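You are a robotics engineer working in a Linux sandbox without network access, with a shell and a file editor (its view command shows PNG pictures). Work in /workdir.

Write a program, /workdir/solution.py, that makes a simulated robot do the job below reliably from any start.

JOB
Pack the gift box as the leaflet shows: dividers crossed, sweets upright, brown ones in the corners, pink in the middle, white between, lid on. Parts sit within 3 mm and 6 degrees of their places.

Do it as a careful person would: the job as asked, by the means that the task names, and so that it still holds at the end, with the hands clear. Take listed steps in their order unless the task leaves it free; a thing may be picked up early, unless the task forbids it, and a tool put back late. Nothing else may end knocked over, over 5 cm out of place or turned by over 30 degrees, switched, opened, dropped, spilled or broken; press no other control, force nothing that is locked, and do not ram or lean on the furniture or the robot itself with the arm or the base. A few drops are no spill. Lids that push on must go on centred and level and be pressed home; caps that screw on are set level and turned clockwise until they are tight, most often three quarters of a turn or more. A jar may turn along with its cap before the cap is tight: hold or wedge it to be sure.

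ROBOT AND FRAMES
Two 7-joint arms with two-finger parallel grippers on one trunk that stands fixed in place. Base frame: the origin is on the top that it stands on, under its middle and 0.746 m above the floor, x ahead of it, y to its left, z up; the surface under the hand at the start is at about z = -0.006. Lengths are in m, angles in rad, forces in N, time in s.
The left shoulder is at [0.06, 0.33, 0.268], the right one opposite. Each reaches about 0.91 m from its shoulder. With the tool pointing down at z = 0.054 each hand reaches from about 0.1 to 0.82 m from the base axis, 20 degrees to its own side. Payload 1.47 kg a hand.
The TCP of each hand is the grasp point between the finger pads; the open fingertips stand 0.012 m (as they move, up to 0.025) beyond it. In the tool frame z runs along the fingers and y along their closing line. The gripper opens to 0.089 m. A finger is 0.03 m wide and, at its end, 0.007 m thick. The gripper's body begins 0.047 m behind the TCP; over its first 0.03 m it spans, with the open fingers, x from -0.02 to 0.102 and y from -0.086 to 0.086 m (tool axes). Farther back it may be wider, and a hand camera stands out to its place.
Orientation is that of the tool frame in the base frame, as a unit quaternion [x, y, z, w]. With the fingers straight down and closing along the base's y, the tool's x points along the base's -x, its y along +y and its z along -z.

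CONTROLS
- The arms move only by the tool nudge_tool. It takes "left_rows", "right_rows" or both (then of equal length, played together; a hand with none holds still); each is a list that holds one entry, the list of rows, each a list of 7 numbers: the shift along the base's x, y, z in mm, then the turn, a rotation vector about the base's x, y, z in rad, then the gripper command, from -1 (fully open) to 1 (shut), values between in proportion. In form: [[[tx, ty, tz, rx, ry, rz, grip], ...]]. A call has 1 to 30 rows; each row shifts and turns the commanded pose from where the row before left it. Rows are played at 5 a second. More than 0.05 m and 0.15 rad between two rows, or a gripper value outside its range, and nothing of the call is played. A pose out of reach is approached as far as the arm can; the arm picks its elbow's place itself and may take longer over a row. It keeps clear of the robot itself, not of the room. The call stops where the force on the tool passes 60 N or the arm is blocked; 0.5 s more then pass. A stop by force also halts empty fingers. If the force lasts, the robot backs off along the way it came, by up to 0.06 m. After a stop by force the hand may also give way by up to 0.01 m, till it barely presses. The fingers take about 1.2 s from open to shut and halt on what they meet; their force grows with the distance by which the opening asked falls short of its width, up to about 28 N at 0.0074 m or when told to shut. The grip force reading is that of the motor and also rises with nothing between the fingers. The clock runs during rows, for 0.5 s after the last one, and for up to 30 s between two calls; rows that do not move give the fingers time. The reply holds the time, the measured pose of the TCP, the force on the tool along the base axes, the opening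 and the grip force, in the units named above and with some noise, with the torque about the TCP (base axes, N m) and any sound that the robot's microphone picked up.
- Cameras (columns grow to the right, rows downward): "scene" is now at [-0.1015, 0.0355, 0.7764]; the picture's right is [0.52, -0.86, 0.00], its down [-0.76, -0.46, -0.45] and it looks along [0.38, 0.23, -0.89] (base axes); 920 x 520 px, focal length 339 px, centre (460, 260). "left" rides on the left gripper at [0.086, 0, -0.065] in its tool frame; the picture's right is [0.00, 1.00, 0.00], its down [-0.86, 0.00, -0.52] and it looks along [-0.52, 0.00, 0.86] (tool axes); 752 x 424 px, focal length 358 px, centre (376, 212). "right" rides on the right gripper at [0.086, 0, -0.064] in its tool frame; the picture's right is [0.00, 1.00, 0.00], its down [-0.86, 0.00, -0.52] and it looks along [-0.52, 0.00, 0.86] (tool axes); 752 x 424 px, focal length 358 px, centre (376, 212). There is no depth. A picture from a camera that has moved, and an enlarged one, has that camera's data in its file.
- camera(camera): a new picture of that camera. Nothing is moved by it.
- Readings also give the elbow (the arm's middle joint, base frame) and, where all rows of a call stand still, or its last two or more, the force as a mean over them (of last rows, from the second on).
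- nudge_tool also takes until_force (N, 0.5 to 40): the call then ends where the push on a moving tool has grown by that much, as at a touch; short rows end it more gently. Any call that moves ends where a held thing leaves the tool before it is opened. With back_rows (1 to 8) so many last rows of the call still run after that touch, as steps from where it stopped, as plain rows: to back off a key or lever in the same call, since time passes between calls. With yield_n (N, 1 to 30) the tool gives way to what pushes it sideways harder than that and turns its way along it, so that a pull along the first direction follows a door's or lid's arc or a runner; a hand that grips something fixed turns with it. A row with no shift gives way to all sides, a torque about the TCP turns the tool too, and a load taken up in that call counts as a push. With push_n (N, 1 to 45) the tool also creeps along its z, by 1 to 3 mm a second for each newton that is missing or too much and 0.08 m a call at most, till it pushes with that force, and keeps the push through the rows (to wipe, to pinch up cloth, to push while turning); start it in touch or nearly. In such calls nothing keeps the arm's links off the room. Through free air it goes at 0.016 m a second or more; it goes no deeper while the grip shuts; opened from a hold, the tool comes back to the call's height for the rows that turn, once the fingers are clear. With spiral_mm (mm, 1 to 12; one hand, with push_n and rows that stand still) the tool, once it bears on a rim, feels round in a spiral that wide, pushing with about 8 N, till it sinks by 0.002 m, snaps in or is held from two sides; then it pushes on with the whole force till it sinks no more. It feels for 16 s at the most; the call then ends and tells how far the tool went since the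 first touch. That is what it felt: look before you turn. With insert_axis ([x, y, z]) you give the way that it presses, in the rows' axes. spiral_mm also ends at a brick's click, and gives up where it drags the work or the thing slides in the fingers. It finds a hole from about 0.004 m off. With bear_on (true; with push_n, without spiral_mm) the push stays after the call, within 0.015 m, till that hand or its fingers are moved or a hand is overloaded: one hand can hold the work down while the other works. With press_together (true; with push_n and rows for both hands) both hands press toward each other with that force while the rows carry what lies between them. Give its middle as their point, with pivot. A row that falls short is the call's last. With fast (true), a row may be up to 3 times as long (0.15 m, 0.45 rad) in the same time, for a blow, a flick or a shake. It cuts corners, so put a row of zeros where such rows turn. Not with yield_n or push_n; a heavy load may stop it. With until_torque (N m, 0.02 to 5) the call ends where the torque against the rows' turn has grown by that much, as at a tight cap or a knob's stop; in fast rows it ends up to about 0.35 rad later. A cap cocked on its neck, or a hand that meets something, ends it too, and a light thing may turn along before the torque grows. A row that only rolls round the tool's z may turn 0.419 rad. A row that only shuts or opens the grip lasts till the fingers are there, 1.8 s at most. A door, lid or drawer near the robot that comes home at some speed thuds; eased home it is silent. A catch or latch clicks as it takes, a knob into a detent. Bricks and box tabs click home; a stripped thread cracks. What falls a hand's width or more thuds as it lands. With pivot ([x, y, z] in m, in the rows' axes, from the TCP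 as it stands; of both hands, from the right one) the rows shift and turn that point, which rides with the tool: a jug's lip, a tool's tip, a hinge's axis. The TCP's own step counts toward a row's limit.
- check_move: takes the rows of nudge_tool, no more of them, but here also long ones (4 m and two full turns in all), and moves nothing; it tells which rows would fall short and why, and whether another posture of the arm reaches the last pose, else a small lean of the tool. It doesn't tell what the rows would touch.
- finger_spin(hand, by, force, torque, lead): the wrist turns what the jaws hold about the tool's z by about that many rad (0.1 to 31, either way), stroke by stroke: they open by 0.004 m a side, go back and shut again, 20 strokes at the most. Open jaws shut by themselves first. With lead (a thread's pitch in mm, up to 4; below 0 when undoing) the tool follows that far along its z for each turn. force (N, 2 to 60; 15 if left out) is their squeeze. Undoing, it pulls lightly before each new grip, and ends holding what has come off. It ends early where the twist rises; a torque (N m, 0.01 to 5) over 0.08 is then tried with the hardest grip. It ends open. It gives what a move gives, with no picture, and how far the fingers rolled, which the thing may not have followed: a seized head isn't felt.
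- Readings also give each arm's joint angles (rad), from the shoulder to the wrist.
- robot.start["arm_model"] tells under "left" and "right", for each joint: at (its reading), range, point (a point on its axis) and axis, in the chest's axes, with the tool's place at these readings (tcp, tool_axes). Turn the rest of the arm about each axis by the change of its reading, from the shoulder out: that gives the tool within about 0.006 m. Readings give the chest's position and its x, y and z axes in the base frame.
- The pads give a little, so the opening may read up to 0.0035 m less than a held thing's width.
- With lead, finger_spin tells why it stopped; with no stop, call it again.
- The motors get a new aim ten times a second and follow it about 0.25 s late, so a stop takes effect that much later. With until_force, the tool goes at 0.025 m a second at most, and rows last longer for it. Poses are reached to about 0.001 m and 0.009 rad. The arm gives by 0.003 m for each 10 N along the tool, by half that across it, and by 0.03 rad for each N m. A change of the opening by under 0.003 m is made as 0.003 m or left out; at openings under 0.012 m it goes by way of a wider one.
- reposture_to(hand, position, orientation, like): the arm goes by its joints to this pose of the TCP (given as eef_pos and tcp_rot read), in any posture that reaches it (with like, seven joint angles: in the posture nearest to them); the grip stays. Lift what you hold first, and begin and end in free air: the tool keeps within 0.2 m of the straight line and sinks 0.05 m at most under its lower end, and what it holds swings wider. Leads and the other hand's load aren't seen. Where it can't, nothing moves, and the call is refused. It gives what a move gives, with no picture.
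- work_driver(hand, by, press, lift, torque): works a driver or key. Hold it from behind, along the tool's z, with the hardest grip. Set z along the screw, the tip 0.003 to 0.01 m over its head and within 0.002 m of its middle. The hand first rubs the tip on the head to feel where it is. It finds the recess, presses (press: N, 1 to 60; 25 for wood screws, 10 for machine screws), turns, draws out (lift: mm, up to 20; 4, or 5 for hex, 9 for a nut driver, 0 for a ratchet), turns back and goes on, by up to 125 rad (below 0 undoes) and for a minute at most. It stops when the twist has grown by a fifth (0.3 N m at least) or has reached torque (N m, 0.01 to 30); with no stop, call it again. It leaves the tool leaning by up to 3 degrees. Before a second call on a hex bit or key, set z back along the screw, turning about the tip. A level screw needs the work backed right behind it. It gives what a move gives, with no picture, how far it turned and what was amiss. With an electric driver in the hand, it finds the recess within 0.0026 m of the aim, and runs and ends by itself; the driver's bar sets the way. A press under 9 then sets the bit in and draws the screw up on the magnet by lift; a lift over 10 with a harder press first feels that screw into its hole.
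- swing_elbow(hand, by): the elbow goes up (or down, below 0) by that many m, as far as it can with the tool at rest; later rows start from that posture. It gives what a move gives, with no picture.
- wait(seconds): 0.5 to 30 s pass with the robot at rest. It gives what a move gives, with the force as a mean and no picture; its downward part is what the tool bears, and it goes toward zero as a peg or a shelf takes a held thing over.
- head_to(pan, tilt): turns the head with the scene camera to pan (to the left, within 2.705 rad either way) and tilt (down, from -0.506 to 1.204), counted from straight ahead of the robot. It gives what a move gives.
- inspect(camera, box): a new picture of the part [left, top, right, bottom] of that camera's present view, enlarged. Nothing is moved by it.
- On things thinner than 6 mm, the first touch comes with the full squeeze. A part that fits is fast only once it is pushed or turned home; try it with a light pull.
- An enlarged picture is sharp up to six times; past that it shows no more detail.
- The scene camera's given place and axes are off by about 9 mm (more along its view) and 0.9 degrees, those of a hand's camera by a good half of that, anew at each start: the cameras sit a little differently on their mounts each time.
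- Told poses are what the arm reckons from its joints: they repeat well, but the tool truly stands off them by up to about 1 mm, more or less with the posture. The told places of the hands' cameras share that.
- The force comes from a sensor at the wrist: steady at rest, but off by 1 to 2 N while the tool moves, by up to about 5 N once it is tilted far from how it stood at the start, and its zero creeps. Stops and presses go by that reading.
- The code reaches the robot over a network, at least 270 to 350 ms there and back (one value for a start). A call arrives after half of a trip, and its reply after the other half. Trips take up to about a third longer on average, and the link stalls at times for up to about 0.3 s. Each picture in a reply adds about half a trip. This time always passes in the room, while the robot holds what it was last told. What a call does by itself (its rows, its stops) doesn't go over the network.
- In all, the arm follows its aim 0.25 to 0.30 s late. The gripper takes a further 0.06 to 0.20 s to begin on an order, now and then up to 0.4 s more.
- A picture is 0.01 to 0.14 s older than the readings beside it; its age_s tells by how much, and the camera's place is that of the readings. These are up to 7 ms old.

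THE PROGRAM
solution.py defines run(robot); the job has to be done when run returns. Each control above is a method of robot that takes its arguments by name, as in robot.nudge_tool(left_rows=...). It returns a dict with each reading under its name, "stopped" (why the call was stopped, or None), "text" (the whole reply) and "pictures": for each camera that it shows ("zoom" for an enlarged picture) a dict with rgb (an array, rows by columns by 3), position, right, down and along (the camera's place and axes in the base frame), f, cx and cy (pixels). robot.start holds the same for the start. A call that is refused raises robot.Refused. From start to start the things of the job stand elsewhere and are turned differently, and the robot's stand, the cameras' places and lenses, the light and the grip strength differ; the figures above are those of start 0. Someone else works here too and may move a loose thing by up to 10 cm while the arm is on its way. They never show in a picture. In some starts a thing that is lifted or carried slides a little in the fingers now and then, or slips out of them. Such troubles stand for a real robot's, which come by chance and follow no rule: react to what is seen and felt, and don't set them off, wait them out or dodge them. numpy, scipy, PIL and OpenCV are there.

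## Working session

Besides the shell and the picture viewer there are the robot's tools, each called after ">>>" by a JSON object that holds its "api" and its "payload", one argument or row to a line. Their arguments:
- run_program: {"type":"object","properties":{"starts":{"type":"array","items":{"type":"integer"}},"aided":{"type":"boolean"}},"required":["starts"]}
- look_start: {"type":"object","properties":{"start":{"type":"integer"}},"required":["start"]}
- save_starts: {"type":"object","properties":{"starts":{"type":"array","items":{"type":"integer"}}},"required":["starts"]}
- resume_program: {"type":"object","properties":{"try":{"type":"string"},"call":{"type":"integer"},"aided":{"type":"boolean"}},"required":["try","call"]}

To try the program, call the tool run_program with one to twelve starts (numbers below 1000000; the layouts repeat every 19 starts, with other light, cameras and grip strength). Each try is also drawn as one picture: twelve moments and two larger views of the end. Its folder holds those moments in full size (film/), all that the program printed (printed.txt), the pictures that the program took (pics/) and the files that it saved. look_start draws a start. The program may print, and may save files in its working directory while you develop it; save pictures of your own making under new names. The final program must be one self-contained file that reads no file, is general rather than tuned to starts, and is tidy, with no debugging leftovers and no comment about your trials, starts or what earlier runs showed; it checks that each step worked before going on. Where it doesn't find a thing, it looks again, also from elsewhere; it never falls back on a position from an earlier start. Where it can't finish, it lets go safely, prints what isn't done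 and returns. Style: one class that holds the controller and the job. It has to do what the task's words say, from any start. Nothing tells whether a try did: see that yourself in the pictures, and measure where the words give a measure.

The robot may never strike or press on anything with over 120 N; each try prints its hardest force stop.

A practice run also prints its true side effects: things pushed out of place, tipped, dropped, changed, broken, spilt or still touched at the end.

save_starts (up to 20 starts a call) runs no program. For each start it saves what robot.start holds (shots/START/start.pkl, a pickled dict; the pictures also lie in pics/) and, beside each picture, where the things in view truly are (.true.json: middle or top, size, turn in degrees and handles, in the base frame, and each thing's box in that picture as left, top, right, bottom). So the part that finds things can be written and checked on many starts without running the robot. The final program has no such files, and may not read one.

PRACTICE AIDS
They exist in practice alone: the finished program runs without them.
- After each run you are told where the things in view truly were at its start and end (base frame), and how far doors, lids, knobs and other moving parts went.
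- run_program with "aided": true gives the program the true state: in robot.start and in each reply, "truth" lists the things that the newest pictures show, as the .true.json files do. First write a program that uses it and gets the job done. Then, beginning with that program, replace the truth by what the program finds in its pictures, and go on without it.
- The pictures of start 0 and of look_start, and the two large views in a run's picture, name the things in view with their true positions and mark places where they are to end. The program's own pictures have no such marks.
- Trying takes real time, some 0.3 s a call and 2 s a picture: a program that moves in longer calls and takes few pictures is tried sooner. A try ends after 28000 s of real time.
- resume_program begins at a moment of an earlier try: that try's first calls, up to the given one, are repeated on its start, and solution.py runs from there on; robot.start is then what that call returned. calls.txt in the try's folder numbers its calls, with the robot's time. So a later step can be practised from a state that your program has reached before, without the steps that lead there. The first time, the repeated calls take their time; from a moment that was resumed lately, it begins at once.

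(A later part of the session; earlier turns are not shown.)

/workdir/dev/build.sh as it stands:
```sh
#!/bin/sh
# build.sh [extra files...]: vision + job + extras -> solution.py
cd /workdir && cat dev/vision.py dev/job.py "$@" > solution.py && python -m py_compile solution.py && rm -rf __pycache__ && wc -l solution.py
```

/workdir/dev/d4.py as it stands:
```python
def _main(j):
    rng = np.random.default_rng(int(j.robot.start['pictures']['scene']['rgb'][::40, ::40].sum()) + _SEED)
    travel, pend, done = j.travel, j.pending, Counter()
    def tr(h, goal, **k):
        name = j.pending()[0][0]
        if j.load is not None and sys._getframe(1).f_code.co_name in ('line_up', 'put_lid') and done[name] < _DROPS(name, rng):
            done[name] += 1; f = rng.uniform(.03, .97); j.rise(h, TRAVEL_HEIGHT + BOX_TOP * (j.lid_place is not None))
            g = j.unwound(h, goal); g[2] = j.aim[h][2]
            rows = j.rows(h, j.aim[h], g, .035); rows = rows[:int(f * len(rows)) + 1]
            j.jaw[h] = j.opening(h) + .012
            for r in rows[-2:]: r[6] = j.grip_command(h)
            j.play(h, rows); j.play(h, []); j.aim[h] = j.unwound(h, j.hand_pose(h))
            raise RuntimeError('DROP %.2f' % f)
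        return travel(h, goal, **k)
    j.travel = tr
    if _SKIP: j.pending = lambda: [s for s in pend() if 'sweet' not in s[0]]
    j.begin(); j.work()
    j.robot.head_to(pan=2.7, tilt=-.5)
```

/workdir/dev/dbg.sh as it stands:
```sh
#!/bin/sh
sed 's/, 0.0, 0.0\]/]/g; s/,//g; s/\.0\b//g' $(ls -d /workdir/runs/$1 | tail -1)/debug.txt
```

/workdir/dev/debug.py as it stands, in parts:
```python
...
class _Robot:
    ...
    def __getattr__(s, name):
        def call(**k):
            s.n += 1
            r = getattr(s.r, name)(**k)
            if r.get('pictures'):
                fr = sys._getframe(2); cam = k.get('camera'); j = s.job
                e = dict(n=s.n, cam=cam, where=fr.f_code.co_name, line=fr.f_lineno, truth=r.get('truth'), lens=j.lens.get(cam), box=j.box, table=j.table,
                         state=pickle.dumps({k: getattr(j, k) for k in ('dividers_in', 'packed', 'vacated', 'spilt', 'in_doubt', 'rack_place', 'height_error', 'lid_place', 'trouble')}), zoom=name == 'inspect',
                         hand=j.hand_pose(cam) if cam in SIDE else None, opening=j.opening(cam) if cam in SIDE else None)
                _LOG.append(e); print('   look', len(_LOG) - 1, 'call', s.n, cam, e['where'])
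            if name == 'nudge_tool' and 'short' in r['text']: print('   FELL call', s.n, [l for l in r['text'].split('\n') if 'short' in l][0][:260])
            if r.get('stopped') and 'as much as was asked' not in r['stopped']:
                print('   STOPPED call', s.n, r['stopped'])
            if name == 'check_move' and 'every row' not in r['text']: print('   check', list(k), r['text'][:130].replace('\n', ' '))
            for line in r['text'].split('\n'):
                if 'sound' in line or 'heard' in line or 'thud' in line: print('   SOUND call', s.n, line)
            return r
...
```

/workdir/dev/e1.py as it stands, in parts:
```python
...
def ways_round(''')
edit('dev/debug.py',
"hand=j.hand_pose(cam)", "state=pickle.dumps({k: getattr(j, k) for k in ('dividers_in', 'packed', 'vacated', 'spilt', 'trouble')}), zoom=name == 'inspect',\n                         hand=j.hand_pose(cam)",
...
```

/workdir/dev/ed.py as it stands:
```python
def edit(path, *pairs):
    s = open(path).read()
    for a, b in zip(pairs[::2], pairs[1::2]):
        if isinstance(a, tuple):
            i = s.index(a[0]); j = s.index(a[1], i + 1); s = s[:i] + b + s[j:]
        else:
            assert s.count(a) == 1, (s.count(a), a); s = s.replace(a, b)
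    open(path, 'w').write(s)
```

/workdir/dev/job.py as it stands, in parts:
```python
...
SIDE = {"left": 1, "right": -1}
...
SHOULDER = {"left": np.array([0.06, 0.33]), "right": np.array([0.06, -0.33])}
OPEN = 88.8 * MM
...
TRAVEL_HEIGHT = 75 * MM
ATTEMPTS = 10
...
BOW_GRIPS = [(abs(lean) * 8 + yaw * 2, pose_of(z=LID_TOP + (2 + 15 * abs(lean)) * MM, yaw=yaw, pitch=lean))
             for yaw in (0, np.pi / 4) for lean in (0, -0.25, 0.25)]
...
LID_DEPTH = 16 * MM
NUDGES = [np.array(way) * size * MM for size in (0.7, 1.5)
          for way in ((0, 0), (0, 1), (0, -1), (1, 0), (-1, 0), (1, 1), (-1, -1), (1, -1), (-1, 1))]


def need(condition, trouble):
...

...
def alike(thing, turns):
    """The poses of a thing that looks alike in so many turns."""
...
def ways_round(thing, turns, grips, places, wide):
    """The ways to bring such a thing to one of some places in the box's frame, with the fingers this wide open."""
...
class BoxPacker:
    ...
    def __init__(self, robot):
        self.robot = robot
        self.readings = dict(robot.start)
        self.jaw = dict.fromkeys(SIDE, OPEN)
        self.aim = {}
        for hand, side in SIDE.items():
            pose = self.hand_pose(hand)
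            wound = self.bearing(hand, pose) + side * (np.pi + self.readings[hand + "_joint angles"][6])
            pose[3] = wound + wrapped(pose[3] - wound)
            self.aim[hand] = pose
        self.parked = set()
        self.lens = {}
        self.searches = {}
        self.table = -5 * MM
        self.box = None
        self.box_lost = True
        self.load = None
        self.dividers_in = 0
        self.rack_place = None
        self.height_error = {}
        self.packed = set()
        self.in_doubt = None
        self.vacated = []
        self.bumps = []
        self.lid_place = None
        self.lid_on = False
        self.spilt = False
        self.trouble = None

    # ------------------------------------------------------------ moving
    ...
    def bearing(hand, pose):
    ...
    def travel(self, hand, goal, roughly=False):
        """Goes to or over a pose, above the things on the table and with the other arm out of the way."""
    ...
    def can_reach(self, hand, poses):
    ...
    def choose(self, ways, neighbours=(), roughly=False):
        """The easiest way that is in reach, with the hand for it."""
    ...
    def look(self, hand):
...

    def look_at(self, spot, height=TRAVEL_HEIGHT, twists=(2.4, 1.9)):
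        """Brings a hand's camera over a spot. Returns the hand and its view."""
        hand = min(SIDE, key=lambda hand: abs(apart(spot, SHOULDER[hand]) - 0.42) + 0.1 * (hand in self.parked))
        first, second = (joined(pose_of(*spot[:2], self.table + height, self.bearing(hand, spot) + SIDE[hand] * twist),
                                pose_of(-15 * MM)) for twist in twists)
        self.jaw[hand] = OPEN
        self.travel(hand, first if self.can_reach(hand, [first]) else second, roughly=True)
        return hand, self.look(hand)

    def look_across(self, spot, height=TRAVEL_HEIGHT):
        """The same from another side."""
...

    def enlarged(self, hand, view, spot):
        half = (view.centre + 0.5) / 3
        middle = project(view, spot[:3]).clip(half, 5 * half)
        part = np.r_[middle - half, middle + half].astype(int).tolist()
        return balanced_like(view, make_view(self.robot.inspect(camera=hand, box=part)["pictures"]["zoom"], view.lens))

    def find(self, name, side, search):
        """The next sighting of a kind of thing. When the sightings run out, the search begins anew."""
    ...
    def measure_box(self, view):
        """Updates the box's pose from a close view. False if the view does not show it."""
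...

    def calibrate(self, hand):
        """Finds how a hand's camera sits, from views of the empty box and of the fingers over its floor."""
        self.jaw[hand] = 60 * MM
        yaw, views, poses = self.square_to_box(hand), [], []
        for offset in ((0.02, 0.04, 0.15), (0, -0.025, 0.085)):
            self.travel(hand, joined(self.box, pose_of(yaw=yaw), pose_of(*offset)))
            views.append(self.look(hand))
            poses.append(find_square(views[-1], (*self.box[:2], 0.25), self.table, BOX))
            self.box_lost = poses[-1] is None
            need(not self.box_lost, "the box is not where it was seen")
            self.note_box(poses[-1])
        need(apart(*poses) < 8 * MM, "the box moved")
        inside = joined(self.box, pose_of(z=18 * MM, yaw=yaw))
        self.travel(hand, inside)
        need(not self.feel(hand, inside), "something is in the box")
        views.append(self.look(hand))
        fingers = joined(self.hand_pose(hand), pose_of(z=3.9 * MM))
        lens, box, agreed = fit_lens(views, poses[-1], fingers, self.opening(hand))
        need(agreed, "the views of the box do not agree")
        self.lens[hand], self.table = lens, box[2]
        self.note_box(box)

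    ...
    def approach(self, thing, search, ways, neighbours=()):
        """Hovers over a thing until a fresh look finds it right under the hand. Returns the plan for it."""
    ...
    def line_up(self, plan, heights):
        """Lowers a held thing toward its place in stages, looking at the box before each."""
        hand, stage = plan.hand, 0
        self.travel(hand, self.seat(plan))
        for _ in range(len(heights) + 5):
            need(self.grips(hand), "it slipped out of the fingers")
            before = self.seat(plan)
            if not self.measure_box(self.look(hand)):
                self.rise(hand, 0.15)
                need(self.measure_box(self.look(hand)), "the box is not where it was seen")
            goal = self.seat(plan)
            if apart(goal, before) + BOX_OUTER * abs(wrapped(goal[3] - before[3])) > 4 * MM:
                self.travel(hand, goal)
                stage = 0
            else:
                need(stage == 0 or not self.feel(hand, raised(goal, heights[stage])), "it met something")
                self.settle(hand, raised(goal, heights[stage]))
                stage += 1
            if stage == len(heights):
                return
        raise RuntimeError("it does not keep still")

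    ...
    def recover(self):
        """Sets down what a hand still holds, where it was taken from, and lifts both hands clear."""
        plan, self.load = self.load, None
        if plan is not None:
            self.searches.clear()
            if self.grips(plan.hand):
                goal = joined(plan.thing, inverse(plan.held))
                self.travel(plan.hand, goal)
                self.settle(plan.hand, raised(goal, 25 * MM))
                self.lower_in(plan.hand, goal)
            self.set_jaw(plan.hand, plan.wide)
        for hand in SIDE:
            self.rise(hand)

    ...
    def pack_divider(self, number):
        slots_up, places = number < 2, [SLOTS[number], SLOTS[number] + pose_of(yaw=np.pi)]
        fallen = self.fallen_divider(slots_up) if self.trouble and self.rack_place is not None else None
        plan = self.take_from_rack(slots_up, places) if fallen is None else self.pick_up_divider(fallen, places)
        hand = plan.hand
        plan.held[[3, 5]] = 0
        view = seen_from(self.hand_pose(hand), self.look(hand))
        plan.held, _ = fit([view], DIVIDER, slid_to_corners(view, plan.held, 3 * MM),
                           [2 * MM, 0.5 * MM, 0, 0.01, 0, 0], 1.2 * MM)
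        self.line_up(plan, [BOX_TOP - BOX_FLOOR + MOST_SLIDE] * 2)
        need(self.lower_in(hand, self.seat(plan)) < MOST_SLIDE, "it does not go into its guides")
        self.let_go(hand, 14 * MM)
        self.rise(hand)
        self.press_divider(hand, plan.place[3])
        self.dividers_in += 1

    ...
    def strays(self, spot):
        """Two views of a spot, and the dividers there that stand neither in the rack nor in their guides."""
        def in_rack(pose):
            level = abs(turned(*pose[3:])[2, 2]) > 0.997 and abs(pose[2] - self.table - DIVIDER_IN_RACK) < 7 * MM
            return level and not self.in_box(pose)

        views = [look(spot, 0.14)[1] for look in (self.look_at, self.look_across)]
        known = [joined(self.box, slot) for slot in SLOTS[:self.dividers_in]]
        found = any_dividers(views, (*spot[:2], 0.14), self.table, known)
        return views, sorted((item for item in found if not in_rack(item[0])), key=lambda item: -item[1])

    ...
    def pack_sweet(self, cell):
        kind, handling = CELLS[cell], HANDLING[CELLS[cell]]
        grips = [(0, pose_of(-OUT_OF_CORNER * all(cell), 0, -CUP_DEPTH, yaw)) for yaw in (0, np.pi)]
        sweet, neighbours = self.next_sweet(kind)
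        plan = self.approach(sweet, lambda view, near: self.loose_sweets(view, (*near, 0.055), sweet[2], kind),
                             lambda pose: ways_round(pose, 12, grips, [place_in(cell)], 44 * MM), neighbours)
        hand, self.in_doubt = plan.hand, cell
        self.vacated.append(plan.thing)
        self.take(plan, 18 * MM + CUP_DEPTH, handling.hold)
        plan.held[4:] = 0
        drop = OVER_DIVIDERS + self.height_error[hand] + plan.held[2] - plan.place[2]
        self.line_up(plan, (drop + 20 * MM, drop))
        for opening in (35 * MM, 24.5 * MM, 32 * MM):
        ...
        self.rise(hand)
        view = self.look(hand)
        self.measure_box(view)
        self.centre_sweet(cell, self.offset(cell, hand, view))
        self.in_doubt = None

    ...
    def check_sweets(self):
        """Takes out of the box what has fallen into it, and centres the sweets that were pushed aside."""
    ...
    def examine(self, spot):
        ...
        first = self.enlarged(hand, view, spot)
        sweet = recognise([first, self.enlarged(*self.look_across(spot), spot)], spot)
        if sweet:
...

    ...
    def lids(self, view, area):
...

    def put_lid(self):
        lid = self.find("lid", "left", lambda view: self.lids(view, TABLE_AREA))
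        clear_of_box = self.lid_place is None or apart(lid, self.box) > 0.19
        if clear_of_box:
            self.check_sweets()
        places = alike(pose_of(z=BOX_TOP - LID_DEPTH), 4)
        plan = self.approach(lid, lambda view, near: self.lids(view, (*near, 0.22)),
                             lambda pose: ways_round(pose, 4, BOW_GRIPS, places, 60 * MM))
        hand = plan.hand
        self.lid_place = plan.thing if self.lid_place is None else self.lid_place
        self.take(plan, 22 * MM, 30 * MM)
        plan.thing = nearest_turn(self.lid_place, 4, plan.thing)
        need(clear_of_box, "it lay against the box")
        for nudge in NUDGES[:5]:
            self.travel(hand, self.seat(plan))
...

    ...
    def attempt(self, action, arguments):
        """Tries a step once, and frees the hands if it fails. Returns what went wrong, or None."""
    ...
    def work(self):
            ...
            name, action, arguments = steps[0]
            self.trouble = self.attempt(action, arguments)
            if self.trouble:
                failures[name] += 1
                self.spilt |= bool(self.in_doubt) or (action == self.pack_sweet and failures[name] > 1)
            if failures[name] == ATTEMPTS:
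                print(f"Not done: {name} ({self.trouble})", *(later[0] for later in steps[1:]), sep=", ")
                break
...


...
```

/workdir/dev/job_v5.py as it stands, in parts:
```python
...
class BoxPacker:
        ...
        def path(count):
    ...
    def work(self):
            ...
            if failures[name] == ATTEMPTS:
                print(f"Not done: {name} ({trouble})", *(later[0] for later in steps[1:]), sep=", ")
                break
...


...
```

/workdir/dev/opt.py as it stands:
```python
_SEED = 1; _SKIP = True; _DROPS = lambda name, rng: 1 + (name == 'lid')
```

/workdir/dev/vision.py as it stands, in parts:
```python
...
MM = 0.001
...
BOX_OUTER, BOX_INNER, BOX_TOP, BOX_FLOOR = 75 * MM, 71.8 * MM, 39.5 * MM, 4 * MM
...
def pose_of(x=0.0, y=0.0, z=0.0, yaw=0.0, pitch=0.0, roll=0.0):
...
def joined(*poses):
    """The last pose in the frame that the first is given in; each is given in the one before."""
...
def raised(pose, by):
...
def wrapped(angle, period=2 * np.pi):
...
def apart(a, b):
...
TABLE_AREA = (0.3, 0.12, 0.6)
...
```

```bash
cd /workdir && for d in runs/070_*; do echo "$(basename $d): $(dev/dbg.sh $(basename $d) | sed -n '1,/pack_sweet/p' | awk '/^  plan/{split($0,a,"\\] \\["); g=$2" "a[2]} /fit pack_divider/{printf "\n   %s | %s %s %s | %s |", g, $4,$6,$7,$NF} /lower_in/{L=1} /jaw 14|jaw 20/{L=0} /touch/{if(L) printf " %d", $6-5}')"; done | cut -c1-120; grep -n "def slid_to_corners" -A32 dev/vision.py
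```

```text
070_start192: 
   right 0 0 -7 0 | [0.1 6.6 0.3 | 0.58 | 0
   right 48 0 0 0 | [-47 0.3 0 | 0.68 | 0
   left 0 0 -7 0 | [-0 6.3 -0.3 | 0.66 | 21 1 1
   left 0 0 -7 0 | [-1.5 5.8 0.1 | 0.72 |
   left 0 0 -7 0 | [-0.2 6.9 -0.1 | 0.7 | 8 0
070_start194: 
   left 0 0 -7 0 | [1.1 6.8 0 | 0.66 | 0
   right 0 0 -7 0 | [-0.4 7.1 -0.2 | 0.7 | 0
   left 0 0 -7 0 | [0.2 7.2 0 | 0.64 | 0
   left 0 0 -7 0 | [0.9 6.8 0 | 0.62 | 0
070_start195: 
   left 0 0 -7 0 | [-0.7 6.3 -0.1 | 0.68 | 0
   left 0 0 -7 0 | [-0.2 6.9 -0.2 | 0.66 | 2 2
   left 0 0 -7 0 | [-0.6 6.9 0.1 | 0.68 | 2 2
   left 0 0 -7 0 | [-0.1 6.9 -0 | 0.66 | 21 21 23 22 2 2
070_start197: 
   right 0 0 -7 0 | [0.4 6.6 -0.1 | 0.66 | 0
   right 0 0 -2 0 14.3 0 | [0.2 1.8 -0.1 | 0.71 | 0
   left 0 0 -7 0 | [-0.9 6.7 0.2] | 0.7 | 12 3 3
   left 0 0 -7 0 | [-1.2 7.2 0 | 0.7 | 34 19 19 19 0
070_start198: 
   left 0 0 -7 0 | [-0.1 7.2 -0.1] | 0.72 | 0
   right 0 0 -2 0 14.3 0 | [-4.1 0.8 0.3 | 0.53 | 35 35 35 35 35 35 34 34 34 34 34 33 34 33 33 33 33 33 33 2 1
   right 0 0 -2 0 14.3 0 | [-0.8 1.8 0.1 | 0.73 | 0
   right 0 0 -7 0 | [-1 6.6 0.1 | 0.72 | 8 0
   right 0 0 -7 0 | [0.6 7.6 0.2 | 0.76 | 1 1
070_start199: 
   left 0 0 -7 0 | [-0 6.9 0.3] | 0.74 | 0
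   left 0 0 -7 0 | [-0.5 6.4 0] | 0.53 | 0
   left 0 0 -7 0 | [0.3 6.1 -0 | 0.72 | 0
   left 0 0 -7 0 | [0.4 6.7 0.3 | 0.7 | 19 0
070_start200: 
   right 0 0 -7 0 | [0.3 6.9 -0.1 | 0.49 | 0
   right 0 0 -2 0 14.3 0 | [-0.4 1.9 -0.1 | 0.71 | 19 0
   left 0 0 -7 0 | [0.8 6.2 -0 | 0.84 | 8 0
   left 0 0 -7 0 | [-0.1 6.5 -0 | 0.74 | 0
070_start201: 
   left 0 0 -7 0 | [-0.5 6.1 0.2 | 0.74 | 0
   left 0 0 -7 0 | [0 6.5 0.2 | 0.74 | 0
   left 0 0 -7 0 | [0.2 6.8 0.2 | 0.72 | 0
   left 0 0 -7 0 | [0.2 6.2 0.2 | 0.76 | 0
070_start202: 
   left 0 0 -7 0 | [0.9 6.8 0.4 | 0.7 | 0
   left 0 0 -7 0 | [-0.3 6.8 0.4 | 0.66 | 14 0
   left 0 0 -7 0 | [0.6 6.6 0.4 | 0.68 | 0
   left 0 0 -7 0 | [0.2 6.6 0.4 | 0.66 | 0
070_start205: 
   right 0 0 -7 0 | [-0.3 6.4 -0.2] | 0.74 | 20 20 0
   right 48 0 0 0 | [-48 -0.4 -0.1 | 0.71 | 19 0
   left 0 0 -7 0 | [-0.7 6.8 -0.3 | 0.66 | 2 2
   left 0 0 -7 0 | [-2.1 6.9 -0.3] | 0.7 | 0
070_start206: 
   right 0 0 -2 0 14.3 0 | [0.1 1.5 0.1 | 0.71 | 0
   right -48 0 0 0 | [47.8 0.2 0.2] | 0.27 | 21 0
   left 0 0 -7 0 | [0.3 6.7 0.1 | 0.66 | 8 8 0
   left 0 0 -7 0 | [-0.3 6.2 0.1 | 0.66 | 0
070_start207: 
   right 0 0 -7 0 | [0.4 6.7 -0 | 0.7 | 0
   right 0 0 -7 0 | [0.1 6.6 -0.3 | 0.72 | 19 0
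   left 0 0 -7 0 | [-0 6.2 0.1 | 0.68 | 8 0
   left 0 0 -7 0 | [-0.3 6.5 0.2 | 0.68 | 0
509:def slid_to_corners(view, pose, reach):
510-    """A divider's pose, slid along its length until the gold drops off most at its corners."""
511-    shifts = np.arange(-reach, reach, 0.1 * MM)
512-    score = 0
513-    for end, level in product((-1, 1), (-1, 1)):
514-        corners = DIVIDER_HALF * [end, 0, level * 0.97] + np.outer(shifts, [1, 0, 0])
515-        pixels = project(view, placed(pose, [corners + [way * end * 0.5 * MM, 0, 0] for way in (-1, 1)]))
516-        inside, outside = yellowness(sample(view.rgb, pixels)).clip(0)
517-        score += np.sqrt((inside - outside).clip(0.01)) * in_sight(view, pixels[1, len(shifts) // 2])
518-    return joined(pose, pose_of(shifts[np.argmax(gaussian_filter1d(score, 3) - abs(shifts))]))
519-
520-
521-def find_dividers(view, area, z, spread):
522-    """The poses of the dividers that stand in the area with their middle at about z."""
523-    found = []
524-    yaws = np.arange(0, np.pi, np.radians(2))
525-    for guess in scan(view, area, z + 8 * MM, gold, divider_template, yaws, 10, 1.5 * MM):
526-        guess[2] = z
527-        guess[[0, 1, 3]] = fit([view], DIVIDER, guess, SLIDING, 8 * MM)[0][[0, 1, 3]]
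528-        pose, _ = fit([view], DIVIDER, slid_to_gold(view, guess), spread, 4 * MM)
529-        pose, share = fit([view], DIVIDER, slid_to_corners(view, pose, 5 * MM), spread, 1.2 * MM)
530-        beside = [[x, y, -DIVIDER_HALF[2]] for x in np.linspace(-0.06, 0.06, 13) for y in (-0.025, 0.025)]
531-        if share > 0.6 and navy(sample(view.rgb, project(view, placed(pose, [beside])))).mean() < 0.25:
532-            found.append((share, pose))
533-    kept = []
534-    for share, pose in sorted(found, key=lambda item: -item[0]):
535-        if all(abs(within(other, pose[:3])[1]) > 0.012 or apart(other, pose) > 0.12 for other in kept):
536-            kept.append(pose)
537-    return kept
538-
539-
540-def notch_depth(view, pose):
541-    """How plainly a divider's top edge is broken where the slots belong."""
```

```bash
cd /workdir && for d in runs/070_* runs/072_*; do echo "$(basename $d): $(dev/dbg.sh $(basename $d) | sed -n '/>> put_lid/,$p' | awk '/look_at/{h=$5} /^  plan/{split($0,a,"\\] \\["); g=$2" "a[2]} /fit put_lid/{print h, "->", g, $4,$5,$6,$7}')"; done; dev/dbg.sh 070_start205 | sed -n '/>> press_lid/,$p' | grep -v look | cut -c1-110;  dev/dbg.sh 070_start205 | grep -v "TRUTH" | grep -B9 -A8 "call 161 it is" | cut -c1-110
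```

```text
070_start192: left -> left 0 0 26.3 0 -14.3 0 [0.2 0.3 23.5 -90
070_start194: left -> left 0 0 22.5 0 [-0 -0.2 23.4 -0.3
070_start195: right -> left 0 0 22.5 0 [1.1 -0.8 23.5 0
070_start197: right -> left 0 0 22.5 0 [-0.7 0.1 22.2 -0
070_start198: right -> left 0 0 22.5 0 [0.2 -0 23.5 90
070_start199: right -> left 0 0 22.5 0 [0.2 0.1 23.4 0.2
070_start200: left -> left 0 0 22.5 0 [-0.2 -0.8 23 0.1]
070_start201: left -> left 0 0 22.5 0 [0 -0.9 23.1 -0
070_start202: left -> left 0 0 22.5 0 [-0.2 -1.4 23.9 89.8
070_start205: right -> left 0 0 22.5 0 [0.1 0.9 23.2 -0
070_start206: left -> left 0 0 22.5 0 [-0.3 -0.4 23.2 -0.1
070_start207: right -> left 0 0 22.5 0 [-0.2 -0 23.3 -0.4
072_start201: left -> left 0 0 22.5 0 [0.4 -0.1 23.1 90.1
>> press_lid [] call 611 t 1127.1
    fit measure_lid LID [0 0 -23.3 -0.3 -0.4 -0.2] d [0 0 -0.3 0 -0.1 0] 0.82
    settle [0.6 0.9 -0.4 0.6 -0 0.1] jaw 37.6/22.2
    fit measure_lid LID [-0.2 0.1 -23.4 -0.4 -0.4 -0.2] d [-0.2 0.1 -0.1 -0.1 -0 0] 0.84
    settle [0.3 -0.4 -0.1 0.4 -0 0.1] jaw 37.6/22
   touch call 620 [-0.1 0.4 31.2] [-0.4 0.8 -0.7] [-0.12 -0.01 -0.02]
    fit measure_lid LID [0.1 0.1 -23.3 -0.2 -0.5 1.4] d [0.3 -0 0.1 0.2 -0.1 1.5] 0.83
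>> press_lid [] call 623 t 1142.9
    fit measure_lid LID [0.1 0.6 -23 -0.1 -0.4 1.2] d [0 0.5 0.3 0.1 0 -0.1] 0.83
    settle [-0.5 0.1 -0.3 0 0.4 0.3] jaw 37.6/22.3
    fit measure_lid LID [0 0.6 -22.7 -0.2 -0.5 1.2] d [-0.1 -0 0.3 -0 -0.1 0] 0.82
    settle [0.2 0.2 -0.2 -0 0.3 0.3] jaw 37.6/21.2
   touch call 634 [0.3 0.3 17] [-0.7 1.3 0.4] [-0.19 -0.05 -0.01]
    fit measure_lid LID [0 0.7 -22.8 -0.1 -1 1] d [-0 0.1 -0.1 0 -0.4 -0.2] 0.87
   touch call 636 [0.4 -0.1 16.5] [-0.9 1.8 1.7] [-0.13 -0.02 -0.02]
    fit measure_lid LID [-0.1 0.6 -22.3 -0.1 -1 0.9] d [-0.1 -0 0.5 -0 0 -0.1] 0.87
    jaw 60 -> 60.4/0.1
    fit put_lid LID [0.1 0.9 23.2 -0 -0 0.2] d [0.1 0.9 -0.3 -0 -0 0.2] 1
   TRUTH no truth
END t 1176.2 calls 643
>> press_divider ['left'] call 151 t 310.7
   look 26 call 153 left press_divider
    fit measure_box BOX [285.2 38.9 -7.7 6] d [-0.1 -0.2 0.2 -0] 0.77
    settle [-0.1 0.3 0.2 0.2 0 -0.1] jaw 40.8/0.1
   touch call 156 [-0.1 0 5.9] [-0.3 1.2 0.7] [-0.09 -0.03 -0.01]
>> pack_divider [3] call 156 t 319.2
>> take_from_rack [False] call 156 t 319.2
  plan left [252 239.9 9.2 -78.2] [0 0 -7 0] [0 24 15 0]
   look 27 call 161 left approach
RESULT trouble pack_divider [3] call 161 it is not where it was seen
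>> recover [] call 161 t 330.7
>> pack_divider [3] call 161 t 330.7
>> fallen_divider [False] call 161 t 330.7
>> strays [] call 161 t 330.7
   look 28 call 164 left look_at
   look 29 call 167 left look_at
  strays []
>> strays [] call 167 t 342.3
```

```bash
cd /workdir && dev/dbg.sh 070_start205 | grep "plan\|>> pack_div" | sed -n 1,18p | cut -c1-90; dev/dbg.sh 070_start198 | grep -B12 -A1 "call 317 it is" | cut -c1-150; cat dev/show.py | head -20
```

```text
>> pack_divider [0] call 28 t 71
  plan right [207.9 230.3 9.2 -78.2] [0 0 -7 0] [24 0 15 270]
  plan right [191 213.3 9.2 -77.1] [0 0 -7 0] [24 0 15 270]
>> pack_divider [1] call 69 t 159.2
  plan right [163.3 220.4 9.2 101.9] [0 0 -7 0] [-24 0 15 90]
  plan right [145.8 204 9.2 -77.2] [48 0 0 0] [-24 0 15 270]
>> pack_divider [2] call 116 t 233.7
  plan left [297 250.1 9.2 -78.3] [0 0 -7 0] [0 -24 15 0]
  plan left [234.3 223.1 9.2 -77.3] [0 0 -7 0] [0 -24 15 0]
>> pack_divider [3] call 156 t 319.2
  plan left [252 239.9 9.2 -78.2] [0 0 -7 0] [0 24 15 0]
>> pack_divider [3] call 161 t 330.7
  plan left [278.1 234.8 9.2 -77.2] [0 0 -7 0] [0 24 15 0]
  plan left [279.1 233 9.2 -77.3] [0 0 -7 0] [0 24 15 0]
  plan right [339.9 -274.2 13.1 -30] [-0 0 -11.5 0] [0 0 20.6 0]
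  plan right [334.5 -292.4 13.1 -30] [-0 0 -11.5 0] [0 0 20.6 0]
  plan right [278.3 -259.1 13.1 150] [-0 0 -11.5 180] [0 48 20.6 90]
  plan right [272.1 -277.8 13.1 150] [-0 0 -11.5 180] [0 48 20.6 90]
    jaw 14 -> 14/0
>> press_divider ['right'] call 303 t 544.8
   look 43 call 305 right press_divider
    fit measure_box BOX [310.2 14.5 -5.7 -33.3] d [0.2 0.3 -0.4 0] 0.79
    settle [-0.4 -0.2 0.1 -0.2 0.1 0.1] jaw 41/0.1
   touch call 309 [0.4 0.3 5.8] [0.2 0.6 1.3] [-0.1 0.11 0]
   TRUTH no truth
>> pack_divider [2] call 309 t 555.1
>> take_from_rack [False] call 309 t 555.1
   look 44 call 313 scene sightings
  plan right [318.4 225.2 11.7 -100.8] [0 0 -7 0] [0 -24 15 0]
   look 45 call 317 right approach
RESULT trouble pack_divider [2] call 317 it is not where it was seen
>> recover [] call 317 t 581.5
# show.py RUN idx... : montage of looks by log index (half size with -h)
import sys,glob,cv2,numpy as np
a=sys.argv[1:]; half='-h' in a; a=[x for x in a if x!='-h']
d=sorted(glob.glob('runs/'+a[0]))[-1]
fs=[f for f in sorted(glob.glob(d+'/pics/*.png'),key=lambda f:int(f.split('/')[-1].split('_')[0])) if '/000_' not in f]
ims=[]
for i in a[1:]:
    im=cv2.resize(cv2.imread(fs[int(i)]),(500,282) if half else (752,424),interpolation=cv2.INTER_AREA); cv2.putText(im,i,(4,16),0,.5,(0,255,255),1); ims.append(im)
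n=3 if half else min(2,len(ims))
while len(ims)%n: ims.append(ims[0]*0)
cv2.imwrite('pics/m.png',np.vstack([np.hstack(ims[i:i+n]) for i in range(0,len(ims),n)]))
```

```bash
cd /workdir && cat > /tmp/e5.py <<'E'
import sys; sys.path.insert(0,'dev')
from ed import edit
P='dev/job.py'
edit(P, ('    def look_at(', '    def enlarged('), '''    def look_at(self, spot, height=TRAVEL_HEIGHT, unlike=None):
        """Brings a camera over a spot, facing another way than the hand `unlike`. Returns the hand and its view."""
        hands = sorted(SIDE, key=lambda hand: abs(apart(spot, SHOULDER[hand]) - 0.42) + 0.1 * (hand in self.parked))
        stands = []
        for hand, twist in product(hands, (2.4, 1.9, 0.6, 3.9)):
            yaw = self.bearing(hand, spot) + SIDE[hand] * twist
            if unlike is None or abs(wrapped(yaw - self.aim[unlike][3])) > 1.1:
                stands.append((hand, joined(pose_of(*spot[:2], self.table + height, yaw), pose_of(-15 * MM))))
        hand, pose = next(((hand, pose) for hand, pose in stands if self.can_reach(hand, [pose])), stands[0])
        self.jaw[hand] = OPEN
        self.travel(hand, pose)
        return hand, self.look(hand)

''')
edit(P, '''        views = [look(spot, 0.14)[1] for look in (self.look_at, self.look_across)]
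''', '''        hand, view = self.look_at(spot, 0.14)
        views = [view, self.look_at(spot, 0.14, unlike=hand)[1]]
''', "self.enlarged(*self.look_across(spot), spot)", "self.enlarged(*self.look_at(spot, unlike=hand), spot)")
edit(P, "if self.trouble and self.rack_place is not None else None", "if self.mishap and self.rack_place is not None else None",
"        self.spilt = False\n        self.trouble = None\n", "        self.mishap = False\n        self.spilt = False\n",
'''            self.searches.clear()
            if self.grips''', '''            self.searches.clear()
            self.mishap = True
            if self.grips''',
('            self.trouble = self.attempt(', '            if failures[name] == ATTEMPTS'), '''            trouble = self.attempt(action, arguments)
            failures[name] += bool(trouble)
            self.mishap = bool(trouble) and (self.mishap or failures[name] > 1)
            self.spilt |= bool(self.in_doubt) or (self.mishap and action == self.pack_sweet)
''', "({self.trouble})", "({trouble})")
edit(P, '''          for way in ((0, 0), (0, 1), (0, -1), (1, 0), (-1, 0), (1, 1), (-1, -1), (1, -1), (-1, 1))]
''', '''          for way in ((0, 0), (0, 1), (0, -1), (1, 0), (-1, 0), (1, 1), (-1, -1), (1, -1), (-1, 1))]
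NUDGES += [np.array([along, 0]) * MM for along in (3, -3, 4.5, -4.5)]
''')
edit(P, ('    def put_lid(self):', '        hand = plan.hand\n        self.lid_place'), '''    def put_lid(self):
        def ways(pose):
            return ways_round(pose, 4, BOW_GRIPS, alike(pose_of(z=BOX_TOP - LID_DEPTH), 4), 60 * MM)

        lid = self.find("lid", "left", lambda view: self.lids(view, TABLE_AREA))
        clear_of_box = self.lid_place is None or apart(lid, self.box) > 0.19
        if clear_of_box:
            self.check_sweets()
            # The held lid will hide the box, so the hand for it looks at the box now.
            plan = self.choose(ways(lid), roughly=True)
            self.travel(plan.hand, raised(joined(self.box, plan.place, plan.grip), 0.05))
            self.see_box(plan.hand)
        plan = self.approach(lid, lambda view, near: self.lids(view, (*near, 0.22)), ways)
''')
edit(P, '''    def calibrate(self, hand):''', '''    def see_box(self, hand):
        """A view from a hand, in which the box has been measured."""
        view = self.look(hand)
        need(self.measure_box(view), "the box is not where it was seen")
        return view

    def calibrate(self, hand):''')
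s=open(P).read()
s=s.replace('''need(self.measure_box(self.look(hand)), "the box is not where it was seen")''','self.see_box(hand)')
s=s.replace('''            view = self.look(hand)
            need(self.measure_box(view), "the box is not where it was seen")
            offset = self.offset(cell, hand, view)
''','''            offset = self.offset(cell, hand, self.see_box(hand))
''')
open(P,'w').write(s)
edit('dev/debug.py', "'lid_place', 'trouble')", "'lid_place', 'mishap')")
E
python /tmp/e5.py; grep -n "see_box\|roughly" dev/job.py; echo "_SEED = 2; _SKIP = False; _DROPS = lambda name, rng: int('sweet' in name and hash((len(name), name.count('-'), name.count('0'), name[-3:] == '-1)')) % 1 == 0 and rng.random() < .45)" > dev/opt.py; cat >> dev/d4.py <<'E'
E
sed -i 's/^    j.robot.head_to(pan=2.7, tilt=-.5)/    j.look_at(j.box, .12); print("RESULT", _rel(_LOG[-1]["truth"])); [j.park(h) for h in SIDE]; j.robot.head_to(pan=2.7, tilt=-.5)/' dev/d4.py; dev/build.sh dev/debug.py dev/opt.py dev/d4.py
```

```text
219:    def travel(self, hand, goal, roughly=False):
225:        need(self.drive(hand, over, 0.035, unwind=True) or roughly, "the hand did not get where it should")
265:    def choose(self, ways, neighbours=(), roughly=False):
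279:        need(plan or roughly, "it is out of reach")
378:    def see_box(self, hand):
411:            plan = self.choose(ways(thing), neighbours, roughly=look == 0)
413:            self.travel(plan.hand, joined(plan.thing, plan.grip), roughly=look == 0)
457:                self.see_box(hand)
539:        self.see_box(hand)
682:            offset = self.offset(cell, hand, self.see_box(hand))
819:            plan = self.choose(ways(lid), roughly=True)
821:            self.see_box(plan.hand)
1752 solution.py
```

```bash
cd /workdir && python - <<'E'
import sys; sys.path.insert(0,'dev')
from ed import edit
edit('dev/job.py', "        self.travel(hand, pose)\n        return hand, self.look(hand)", "        self.travel(hand, pose, roughly=True)\n        return hand, self.look(hand)",
"plan.grip), 0.05))\n            self.see_box", "plan.grip), 0.05), roughly=True)\n            self.see_box")
E
echo "_SEED = 2; _SKIP = False; _DROPS = lambda name, rng: int('sweet' in name and rng.random() < .4)" > dev/opt.py; dev/build.sh dev/debug.py dev/opt.py dev/d4.py
```

```text
1752 solution.py
```

>>> {"api": "run_program", "payload": {
  "starts": [20,28,32,52,56,98,1,9,13,14],
  "aided": true
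}}

```text
start 20: the program ran to its end; ended at 1513 s after 810 calls; force stops 0; side effects: none; picture: runs/073_start20/film.png
truly, at the start (base frame, m): 
truly, at the end (base frame, m): gift box middle [0.364, 0.047, 0.016], turned -5.0 degrees; gold divider middle [0.34, 0.049, 0.011], turned -95.0 degrees; gold divider middle [0.388, 0.045, 0.011], turned -95.0 degrees; gold divider middle [0.366, 0.071, 0.011], turned 175.0 degrees; gold divider middle [0.362, 0.024, 0.011], turned 175.0 degrees; chocolate sweet middle [0.321, 0.1, 0.015], turned 143.0 degrees; chocolate sweet middle [0.312, 0.005, 0.015], turned -66.0 degrees; coconut sweet middle [0.36, 0.0, 0.015], turned 114.0 degrees; coconut sweet middle [0.315, 0.053, 0.015], turned 40.0 degrees; coconut sweet middle [0.369, 0.096, 0.015], turned 144.0 degrees; strawberry sweet middle [0.363, 0.048, 0.015], turned -179.0 degrees; gift box lid middle [0.363, 0.048, 0.04], turned 85.0 degrees; spiked wheel middle [0.334, -0.941, 0.003], turned -21.0 degrees
RESULT trouble pack_sweet [(-1, 0)] call 308 the fingers closed on nothing
Traceback (most recent call last):
  File "solution.py", line 1727, in run
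    _main(r.job)
    ~~~~~^^^^^^^
  File "solution.py", line 1752, in _main
    j.look_at(j.box, .12); print("RESULT", _rel(_LOG[-1]["truth"])); [j.park(h) for h in SIDE]; j.robot.head_to(pan=2.7, tilt=-.5)
    ~~~~~~~~~^^^^^^^^^^^^
  File "solution.py", line 1074, in look_at
    self.travel(hand, pose, roughly=True)
    ~~~~~~~~~~~^^^^^^^^^^^^^^^^^^^^^^^^^^
  File "solution.py", line 1739, in tr
    name = j.pending()[0][0]
           ~~~~~~~~~~~^^^
IndexError: list index out of range

start 28: the program ran to its end; ended at 1711 s after 877 calls; force stops 0; side effects: none; picture: runs/073_start28/film.png
truly, at the start (base frame, m): 
truly, at the end (base frame, m): gift box middle [0.306, 0.021, 0.013], turned -74.0 degrees; gold divider middle [0.283, 0.014, 0.008], turned -74.0 degrees; gold divider middle [0.329, 0.027, 0.008], turned -74.0 degrees; gold divider middle [0.299, 0.043, 0.008], turned -164.0 degrees; chocolate sweet middle [0.339, 0.08, 0.013], turned -135.0 degrees; coconut sweet middle [0.352, 0.033, 0.013], turned -91.0 degrees; coconut sweet middle [0.293, 0.068, 0.013], turned 54.0 degrees; strawberry sweet middle [0.306, 0.021, 0.013], turned -174.0 degrees; gift box lid middle [0.306, 0.02, 0.038], turned 16.0 degrees; spiked wheel middle [0.309, -0.961, 0.0], turned -23.0 degrees
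RESULT trouble pack_divider [3] call 146 it slipped out of the fingers
RESULT trouble pack_sweet [(0, 1)] call 256 the fingers closed on nothing
Traceback (most recent call last):
  File "solution.py", line 1727, in run
    _main(r.job)
    ~~~~~^^^^^^^
  File "solution.py", line 1752, in _main
    j.look_at(j.box, .12); print("RESULT", _rel(_LOG[-1]["truth"])); [j.park(h) for h in SIDE]; j.robot.head_to(pan=2.7, tilt=-.5)
    ~~~~~~~~~^^^^^^^^^^^^
  File "solution.py", line 1074, in look_at
    self.travel(hand, pose, roughly=True)
    ~~~~~~~~~~~^^^^^^^^^^^^^^^^^^^^^^^^^^
  File "solution.py", line 1739, in tr
    name = j.pending()[0][0]
           ~~~~~~~~~~~^^^
IndexError: list index out of range

start 32: the program ran to its end; ended at 850 s after 458 calls; force stops 0; side effects: none; picture: runs/073_start32/film.png
truly, at the start (base frame, m): 
truly, at the end (base frame, m): gift box middle [0.396, -0.038, 0.015], turned 99.0 degrees; gold divider middle [0.371, -0.041, 0.01], turned -81.0 degrees; gold divider middle [0.419, -0.034, 0.01], turned -81.0 degrees; gold divider middle [0.391, -0.014, 0.01], turned 9.0 degrees; gold divider middle [0.399, -0.061, 0.01], turned 9.0 degrees; chocolate sweet middle [0.375, -0.202, 0.015], turned -66.0 degrees; coconut sweet middle [0.439, -0.194, 0.015], turned 75.0 degrees; coconut sweet middle [0.447, -0.257, 0.015], turned 122.0 degrees; strawberry sweet middle [0.41, -0.085, 0.014], turned -160.0 degrees
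RESULT trouble check_sweets [] call 218 it slipped out of the fingers
RESULT trouble check_sweets [] call 250 it slipped out of the fingers
RESULT trouble check_sweets [] call 276 it slipped out of the fingers
RESULT trouble check_sweets [] call 299 it slipped out of the fingers
RESULT trouble check_sweets [] call 323 it slipped out of the fingers
RESULT trouble check_sweets [] call 347 it slipped out of the fingers
RESULT trouble check_sweets [] call 373 it slipped out of the fingers
RESULT trouble check_sweets [] call 399 it slipped out of the fingers
RESULT trouble check_sweets [] call 422 it slipped out of the fingers
RESULT trouble check_sweets [] call 448 it slipped out of the fingers
Not done: check of the sweets (it slipped out of the fingers)
RESULT divi 1.5 z4; divi 0.7 z4; divi 1.3 z4 t180; divi 1.0 z4 t180; stra 6.5 z-4 t102

start 52: the program ran to its end; ended at 3792 s after 2325 calls; force stops 0; side effects: sweet strawberry1 broken; picture: runs/073_start52/film.png
truly, at the start (base frame, m): 
truly, at the end (base frame, m): gift box middle [0.341, -0.009, 0.013], turned -95.0 degrees; gold divider middle [0.317, -0.007, 0.008], turned -95.0 degrees; gold divider middle [0.365, -0.012, 0.008], turned -95.0 degrees; gold divider middle [0.343, 0.015, 0.008], turned -5.0 degrees; gold divider middle [0.339, -0.033, 0.008], turned -5.0 degrees; chocolate sweet middle [0.274, -0.156, 0.012], turned 122.0 degrees; chocolate sweet middle [0.249, -0.215, 0.012], turned 169.0 degrees; chocolate sweet middle [0.333, -0.181, 0.012], turned -97.0 degrees; coconut sweet middle [0.308, -0.24, 0.012], turned -50.0 degrees; gift box lid middle [0.302, 0.385, 0.013], turned 142.0 degrees
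RESULT trouble pack_sweet [(0, 0)] call 326 it is not where it was set down
RESULT trouble pack_sweet [(0, 0)] call 566 no pink sweet is to be seen
RESULT trouble pack_sweet [(0, 0)] call 814 no pink sweet is to be seen
RESULT trouble pack_sweet [(0, 0)] call 1067 no pink sweet is to be seen
RESULT trouble pack_sweet [(0, 0)] call 1317 no pink sweet is to be seen
RESULT trouble pack_sweet [(0, 0)] call 1568 no pink sweet is to be seen
RESULT trouble pack_sweet [(0, 0)] call 1818 no pink sweet is to be seen
RESULT trouble pack_sweet [(0, 0)] call 2068 no pink sweet is to be seen
RESULT trouble pack_sweet [(0, 0)] call 2316 no pink sweet is to be seen
Not done: pink sweet (0, 0) (no pink sweet is to be seen)
RESULT divi 0.1 z4; divi 0.9 z4; divi 0.1 z4 t180; divi 0.1 z4 t180; stra@[0.351, -0.328, 0.011] t73!

start 56: the program ran to its end; ended at 938 s after 499 calls; force stops 0; side effects: none; picture: runs/073_start56/film.png
truly, at the start (base frame, m): 
truly, at the end (base frame, m): gift box middle [0.339, 0.051, 0.019], turned -77.0 degrees; gold divider middle [0.316, 0.046, 0.014], turned -77.0 degrees; gold divider middle [0.362, 0.056, 0.014], turned -77.0 degrees; gold divider middle [0.333, 0.075, 0.014], turned -167.0 degrees; gold divider middle [0.344, 0.027, 0.014], turned -167.0 degrees; coconut sweet middle [0.295, 0.049, 0.018], turned -9.0 degrees; strawberry sweet middle [0.34, 0.05, 0.018], turned 174.0 degrees; spiked wheel middle [0.216, -0.918, 0.006], turned -27.0 degrees
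RESULT trouble check_sweets [] call 260 it slipped out of the fingers
RESULT trouble check_sweets [] call 286 it slipped out of the fingers
RESULT trouble check_sweets [] call 312 it slipped out of the fingers
RESULT trouble check_sweets [] call 338 it slipped out of the fingers
RESULT trouble check_sweets [] call 364 it slipped out of the fingers
RESULT trouble check_sweets [] call 388 it slipped out of the fingers
RESULT trouble check_sweets [] call 412 it slipped out of the fingers
RESULT trouble check_sweets [] call 436 it slipped out of the fingers
RESULT trouble check_sweets [] call 462 it slipped out of the fingers
RESULT trouble check_sweets [] call 488 it slipped out of the fingers
Not done: check of the sweets (it slipped out of the fingers)
RESULT divi 0.6 z4; divi 0.6 z4; divi 0.9 z4 t180; divi 0.7 z4 t180; coco 9.2 z-7 t122; stra 1.4 z4

start 98: the program ran to its end; ended at 1649 s after 874 calls; force stops 0; side effects: none; picture: runs/073_start98/film.png
truly, at the start (base frame, m): 
truly, at the end (base frame, m): gift box middle [0.366, 0.002, 0.018], turned 100.0 degrees; gold divider middle [0.342, -0.002, 0.013], turned -80.0 degrees; gold divider middle [0.39, 0.006, 0.013], turned -80.0 degrees; gold divider middle [0.362, 0.026, 0.013], turned -170.0 degrees; chocolate sweet middle [0.406, 0.057, 0.018], turned -170.0 degrees; chocolate sweet middle [0.311, 0.04, 0.018], turned -87.0 degrees; coconut sweet middle [0.356, 0.048, 0.018], turned -84.0 degrees; coconut sweet middle [0.413, 0.011, 0.018], turned 66.0 degrees; coconut sweet middle [0.319, -0.006, 0.018], turned 146.0 degrees; strawberry sweet middle [0.366, 0.001, 0.018], turned 106.0 degrees; gift box lid middle [0.366, 0.001, 0.043], turned -80.0 degrees
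RESULT trouble pack_divider [0] call 44 it slipped out of the fingers
RESULT trouble pack_divider [0] call 89 it slipped out of the fingers
Traceback (most recent call last):
  File "solution.py", line 1727, in run
    _main(r.job)
    ~~~~~^^^^^^^
  File "solution.py", line 1752, in _main
    j.look_at(j.box, .12); print("RESULT", _rel(_LOG[-1]["truth"])); [j.park(h) for h in SIDE]; j.robot.head_to(pan=2.7, tilt=-.5)
    ~~~~~~~~~^^^^^^^^^^^^
  File "solution.py", line 1074, in look_at
    self.travel(hand, pose, roughly=True)
    ~~~~~~~~~~~^^^^^^^^^^^^^^^^^^^^^^^^^^
  File "solution.py", line 1739, in tr
    name = j.pending()[0][0]
           ~~~~~~~~~~~^^^
IndexError: list index out of range

start 1: the program ran to its end; ended at 1445 s after 778 calls; force stops 0; side effects: none; picture: runs/073_start1/film.png
truly, at the start (base frame, m): 
truly, at the end (base frame, m): gift box middle [0.364, 0.045, 0.016], turned -4.0 degrees; gold divider middle [0.34, 0.046, 0.011], turned -94.0 degrees; gold divider middle [0.388, 0.043, 0.011], turned -94.0 degrees; gold divider middle [0.365, 0.068, 0.011], turned 176.0 degrees; chocolate sweet middle [0.32, 0.095, 0.015], turned 138.0 degrees; chocolate sweet middle [0.415, 0.088, 0.015], turned -94.0 degrees; coconut sweet middle [0.413, 0.041, 0.015], turned 12.0 degrees; coconut sweet middle [0.367, 0.092, 0.015], turned 56.0 degrees; strawberry sweet middle [0.365, 0.045, 0.015], turned 39.0 degrees; gift box lid middle [0.365, 0.045, 0.04], turned 86.0 degrees; spiked wheel middle [0.334, -0.941, 0.003], turned -21.0 degrees
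Traceback (most recent call last):
  File "solution.py", line 1727, in run
    _main(r.job)
    ~~~~~^^^^^^^
  File "solution.py", line 1752, in _main
    j.look_at(j.box, .12); print("RESULT", _rel(_LOG[-1]["truth"])); [j.park(h) for h in SIDE]; j.robot.head_to(pan=2.7, tilt=-.5)
    ~~~~~~~~~^^^^^^^^^^^^
  File "solution.py", line 1074, in look_at
    self.travel(hand, pose, roughly=True)
    ~~~~~~~~~~~^^^^^^^^^^^^^^^^^^^^^^^^^^
  File "solution.py", line 1739, in tr
    name = j.pending()[0][0]
           ~~~~~~~~~~~^^^
IndexError: list index out of range

start 9: the program ran to its end; ended at 1406 s after 716 calls; force stops 0; side effects: none; picture: runs/073_start9/film.png
truly, at the start (base frame, m): 
truly, at the end (base frame, m): gift box middle [0.305, 0.021, 0.013], turned -74.0 degrees; gold divider middle [0.282, 0.014, 0.008], turned -75.0 degrees; gold divider middle [0.328, 0.027, 0.008], turned -74.0 degrees; gold divider middle [0.299, 0.044, 0.008], turned -164.0 degrees; chocolate sweet middle [0.339, 0.081, 0.013], turned -25.0 degrees; coconut sweet middle [0.353, 0.033, 0.013], turned -24.0 degrees; coconut sweet middle [0.292, 0.067, 0.013], turned -34.0 degrees; strawberry sweet middle [0.305, 0.02, 0.013], turned 172.0 degrees; gift box lid middle [0.305, 0.02, 0.038], turned 16.0 degrees; spiked wheel middle [0.309, -0.961, 0.0], turned -23.0 degrees; sugar rose middle [0.216, 1.01, 0.022], turned 119.0 degrees
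RESULT trouble pack_divider [0] call 36 it is not where it was seen
Traceback (most recent call last):
  File "solution.py", line 1727, in run
    _main(r.job)
    ~~~~~^^^^^^^
  File "solution.py", line 1752, in _main
    j.look_at(j.box, .12); print("RESULT", _rel(_LOG[-1]["truth"])); [j.park(h) for h in SIDE]; j.robot.head_to(pan=2.7, tilt=-.5)
    ~~~~~~~~~^^^^^^^^^^^^
  File "solution.py", line 1074, in look_at
    self.travel(hand, pose, roughly=True)
    ~~~~~~~~~~~^^^^^^^^^^^^^^^^^^^^^^^^^^
  File "solution.py", line 1739, in tr
    name = j.pending()[0][0]
           ~~~~~~~~~~~^^^
IndexError: list index out of range

start 13: the program ran to its end; ended at 1404 s after 728 calls; force stops 0; side effects: none; picture: runs/073_start13/film.png
truly, at the start (base frame, m): 
truly, at the end (base frame, m): gift box middle [0.386, -0.035, 0.015], turned 97.0 degrees; gold divider middle [0.361, -0.038, 0.01], turned -83.0 degrees; gold divider middle [0.409, -0.033, 0.01], turned -83.0 degrees; gold divider middle [0.383, -0.011, 0.01], turned 7.0 degrees; chocolate sweet middle [0.429, 0.018, 0.015], turned -110.0 degrees; coconut sweet middle [0.433, -0.029, 0.015], turned 20.0 degrees; coconut sweet middle [0.381, 0.011, 0.015], turned 98.0 degrees; strawberry sweet middle [0.386, -0.036, 0.015], turned 113.0 degrees; gift box lid middle [0.386, -0.034, 0.04], turned 7.0 degrees; birthday candle middle [0.228, 0.961, 0.04], turned -85.0 degrees; decoration block middle [0.162, 1.031, 0.011], turned -85.0 degrees
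Traceback (most recent call last):
  File "solution.py", line 1727, in run
    _main(r.job)
    ~~~~~^^^^^^^
  File "solution.py", line 1752, in _main
    j.look_at(j.box, .12); print("RESULT", _rel(_LOG[-1]["truth"])); [j.park(h) for h in SIDE]; j.robot.head_to(pan=2.7, tilt=-.5)
    ~~~~~~~~~^^^^^^^^^^^^
  File "solution.py", line 1074, in look_at
    self.travel(hand, pose, roughly=True)
    ~~~~~~~~~~~^^^^^^^^^^^^^^^^^^^^^^^^^^
  File "solution.py", line 1739, in tr
    name = j.pending()[0][0]
           ~~~~~~~~~~~^^^
IndexError: list index out of range

start 14: the program ran to its end; ended at 1300 s after 673 calls; force stops 0; side effects: none; picture: runs/073_start14/film.png
truly, at the start (base frame, m): 
truly, at the end (base frame, m): gift box middle [0.343, -0.01, 0.013], turned -95.0 degrees; gold divider middle [0.367, -0.012, 0.008], turned -94.0 degrees; gold divider middle [0.344, 0.014, 0.008], turned -5.0 degrees; chocolate sweet middle [0.395, 0.034, 0.012], turned -155.0 degrees; coconut sweet middle [0.345, 0.038, 0.012], turned -51.0 degrees; coconut sweet middle [0.391, -0.015, 0.012], turned 70.0 degrees; strawberry sweet middle [0.342, -0.011, 0.012], turned -170.0 degrees; gift box lid middle [0.343, -0.009, 0.037], turned 176.0 degrees; spiked wheel middle [0.24, -0.994, 0.0], turned -27.0 degrees
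Traceback (most recent call last):
  File "solution.py", line 1727, in run
    _main(r.job)
    ~~~~~^^^^^^^
  File "solution.py", line 1752, in _main
    j.look_at(j.box, .12); print("RESULT", _rel(_LOG[-1]["truth"])); [j.park(h) for h in SIDE]; j.robot.head_to(pan=2.7, tilt=-.5)
    ~~~~~~~~~^^^^^^^^^^^^
  File "solution.py", line 1074, in look_at
    self.travel(hand, pose, roughly=True)
    ~~~~~~~~~~~^^^^^^^^^^^^^^^^^^^^^^^^^^
  File "solution.py", line 1739, in tr
    name = j.pending()[0][0]
           ~~~~~~~~~~~^^^
IndexError: list index out of range
```

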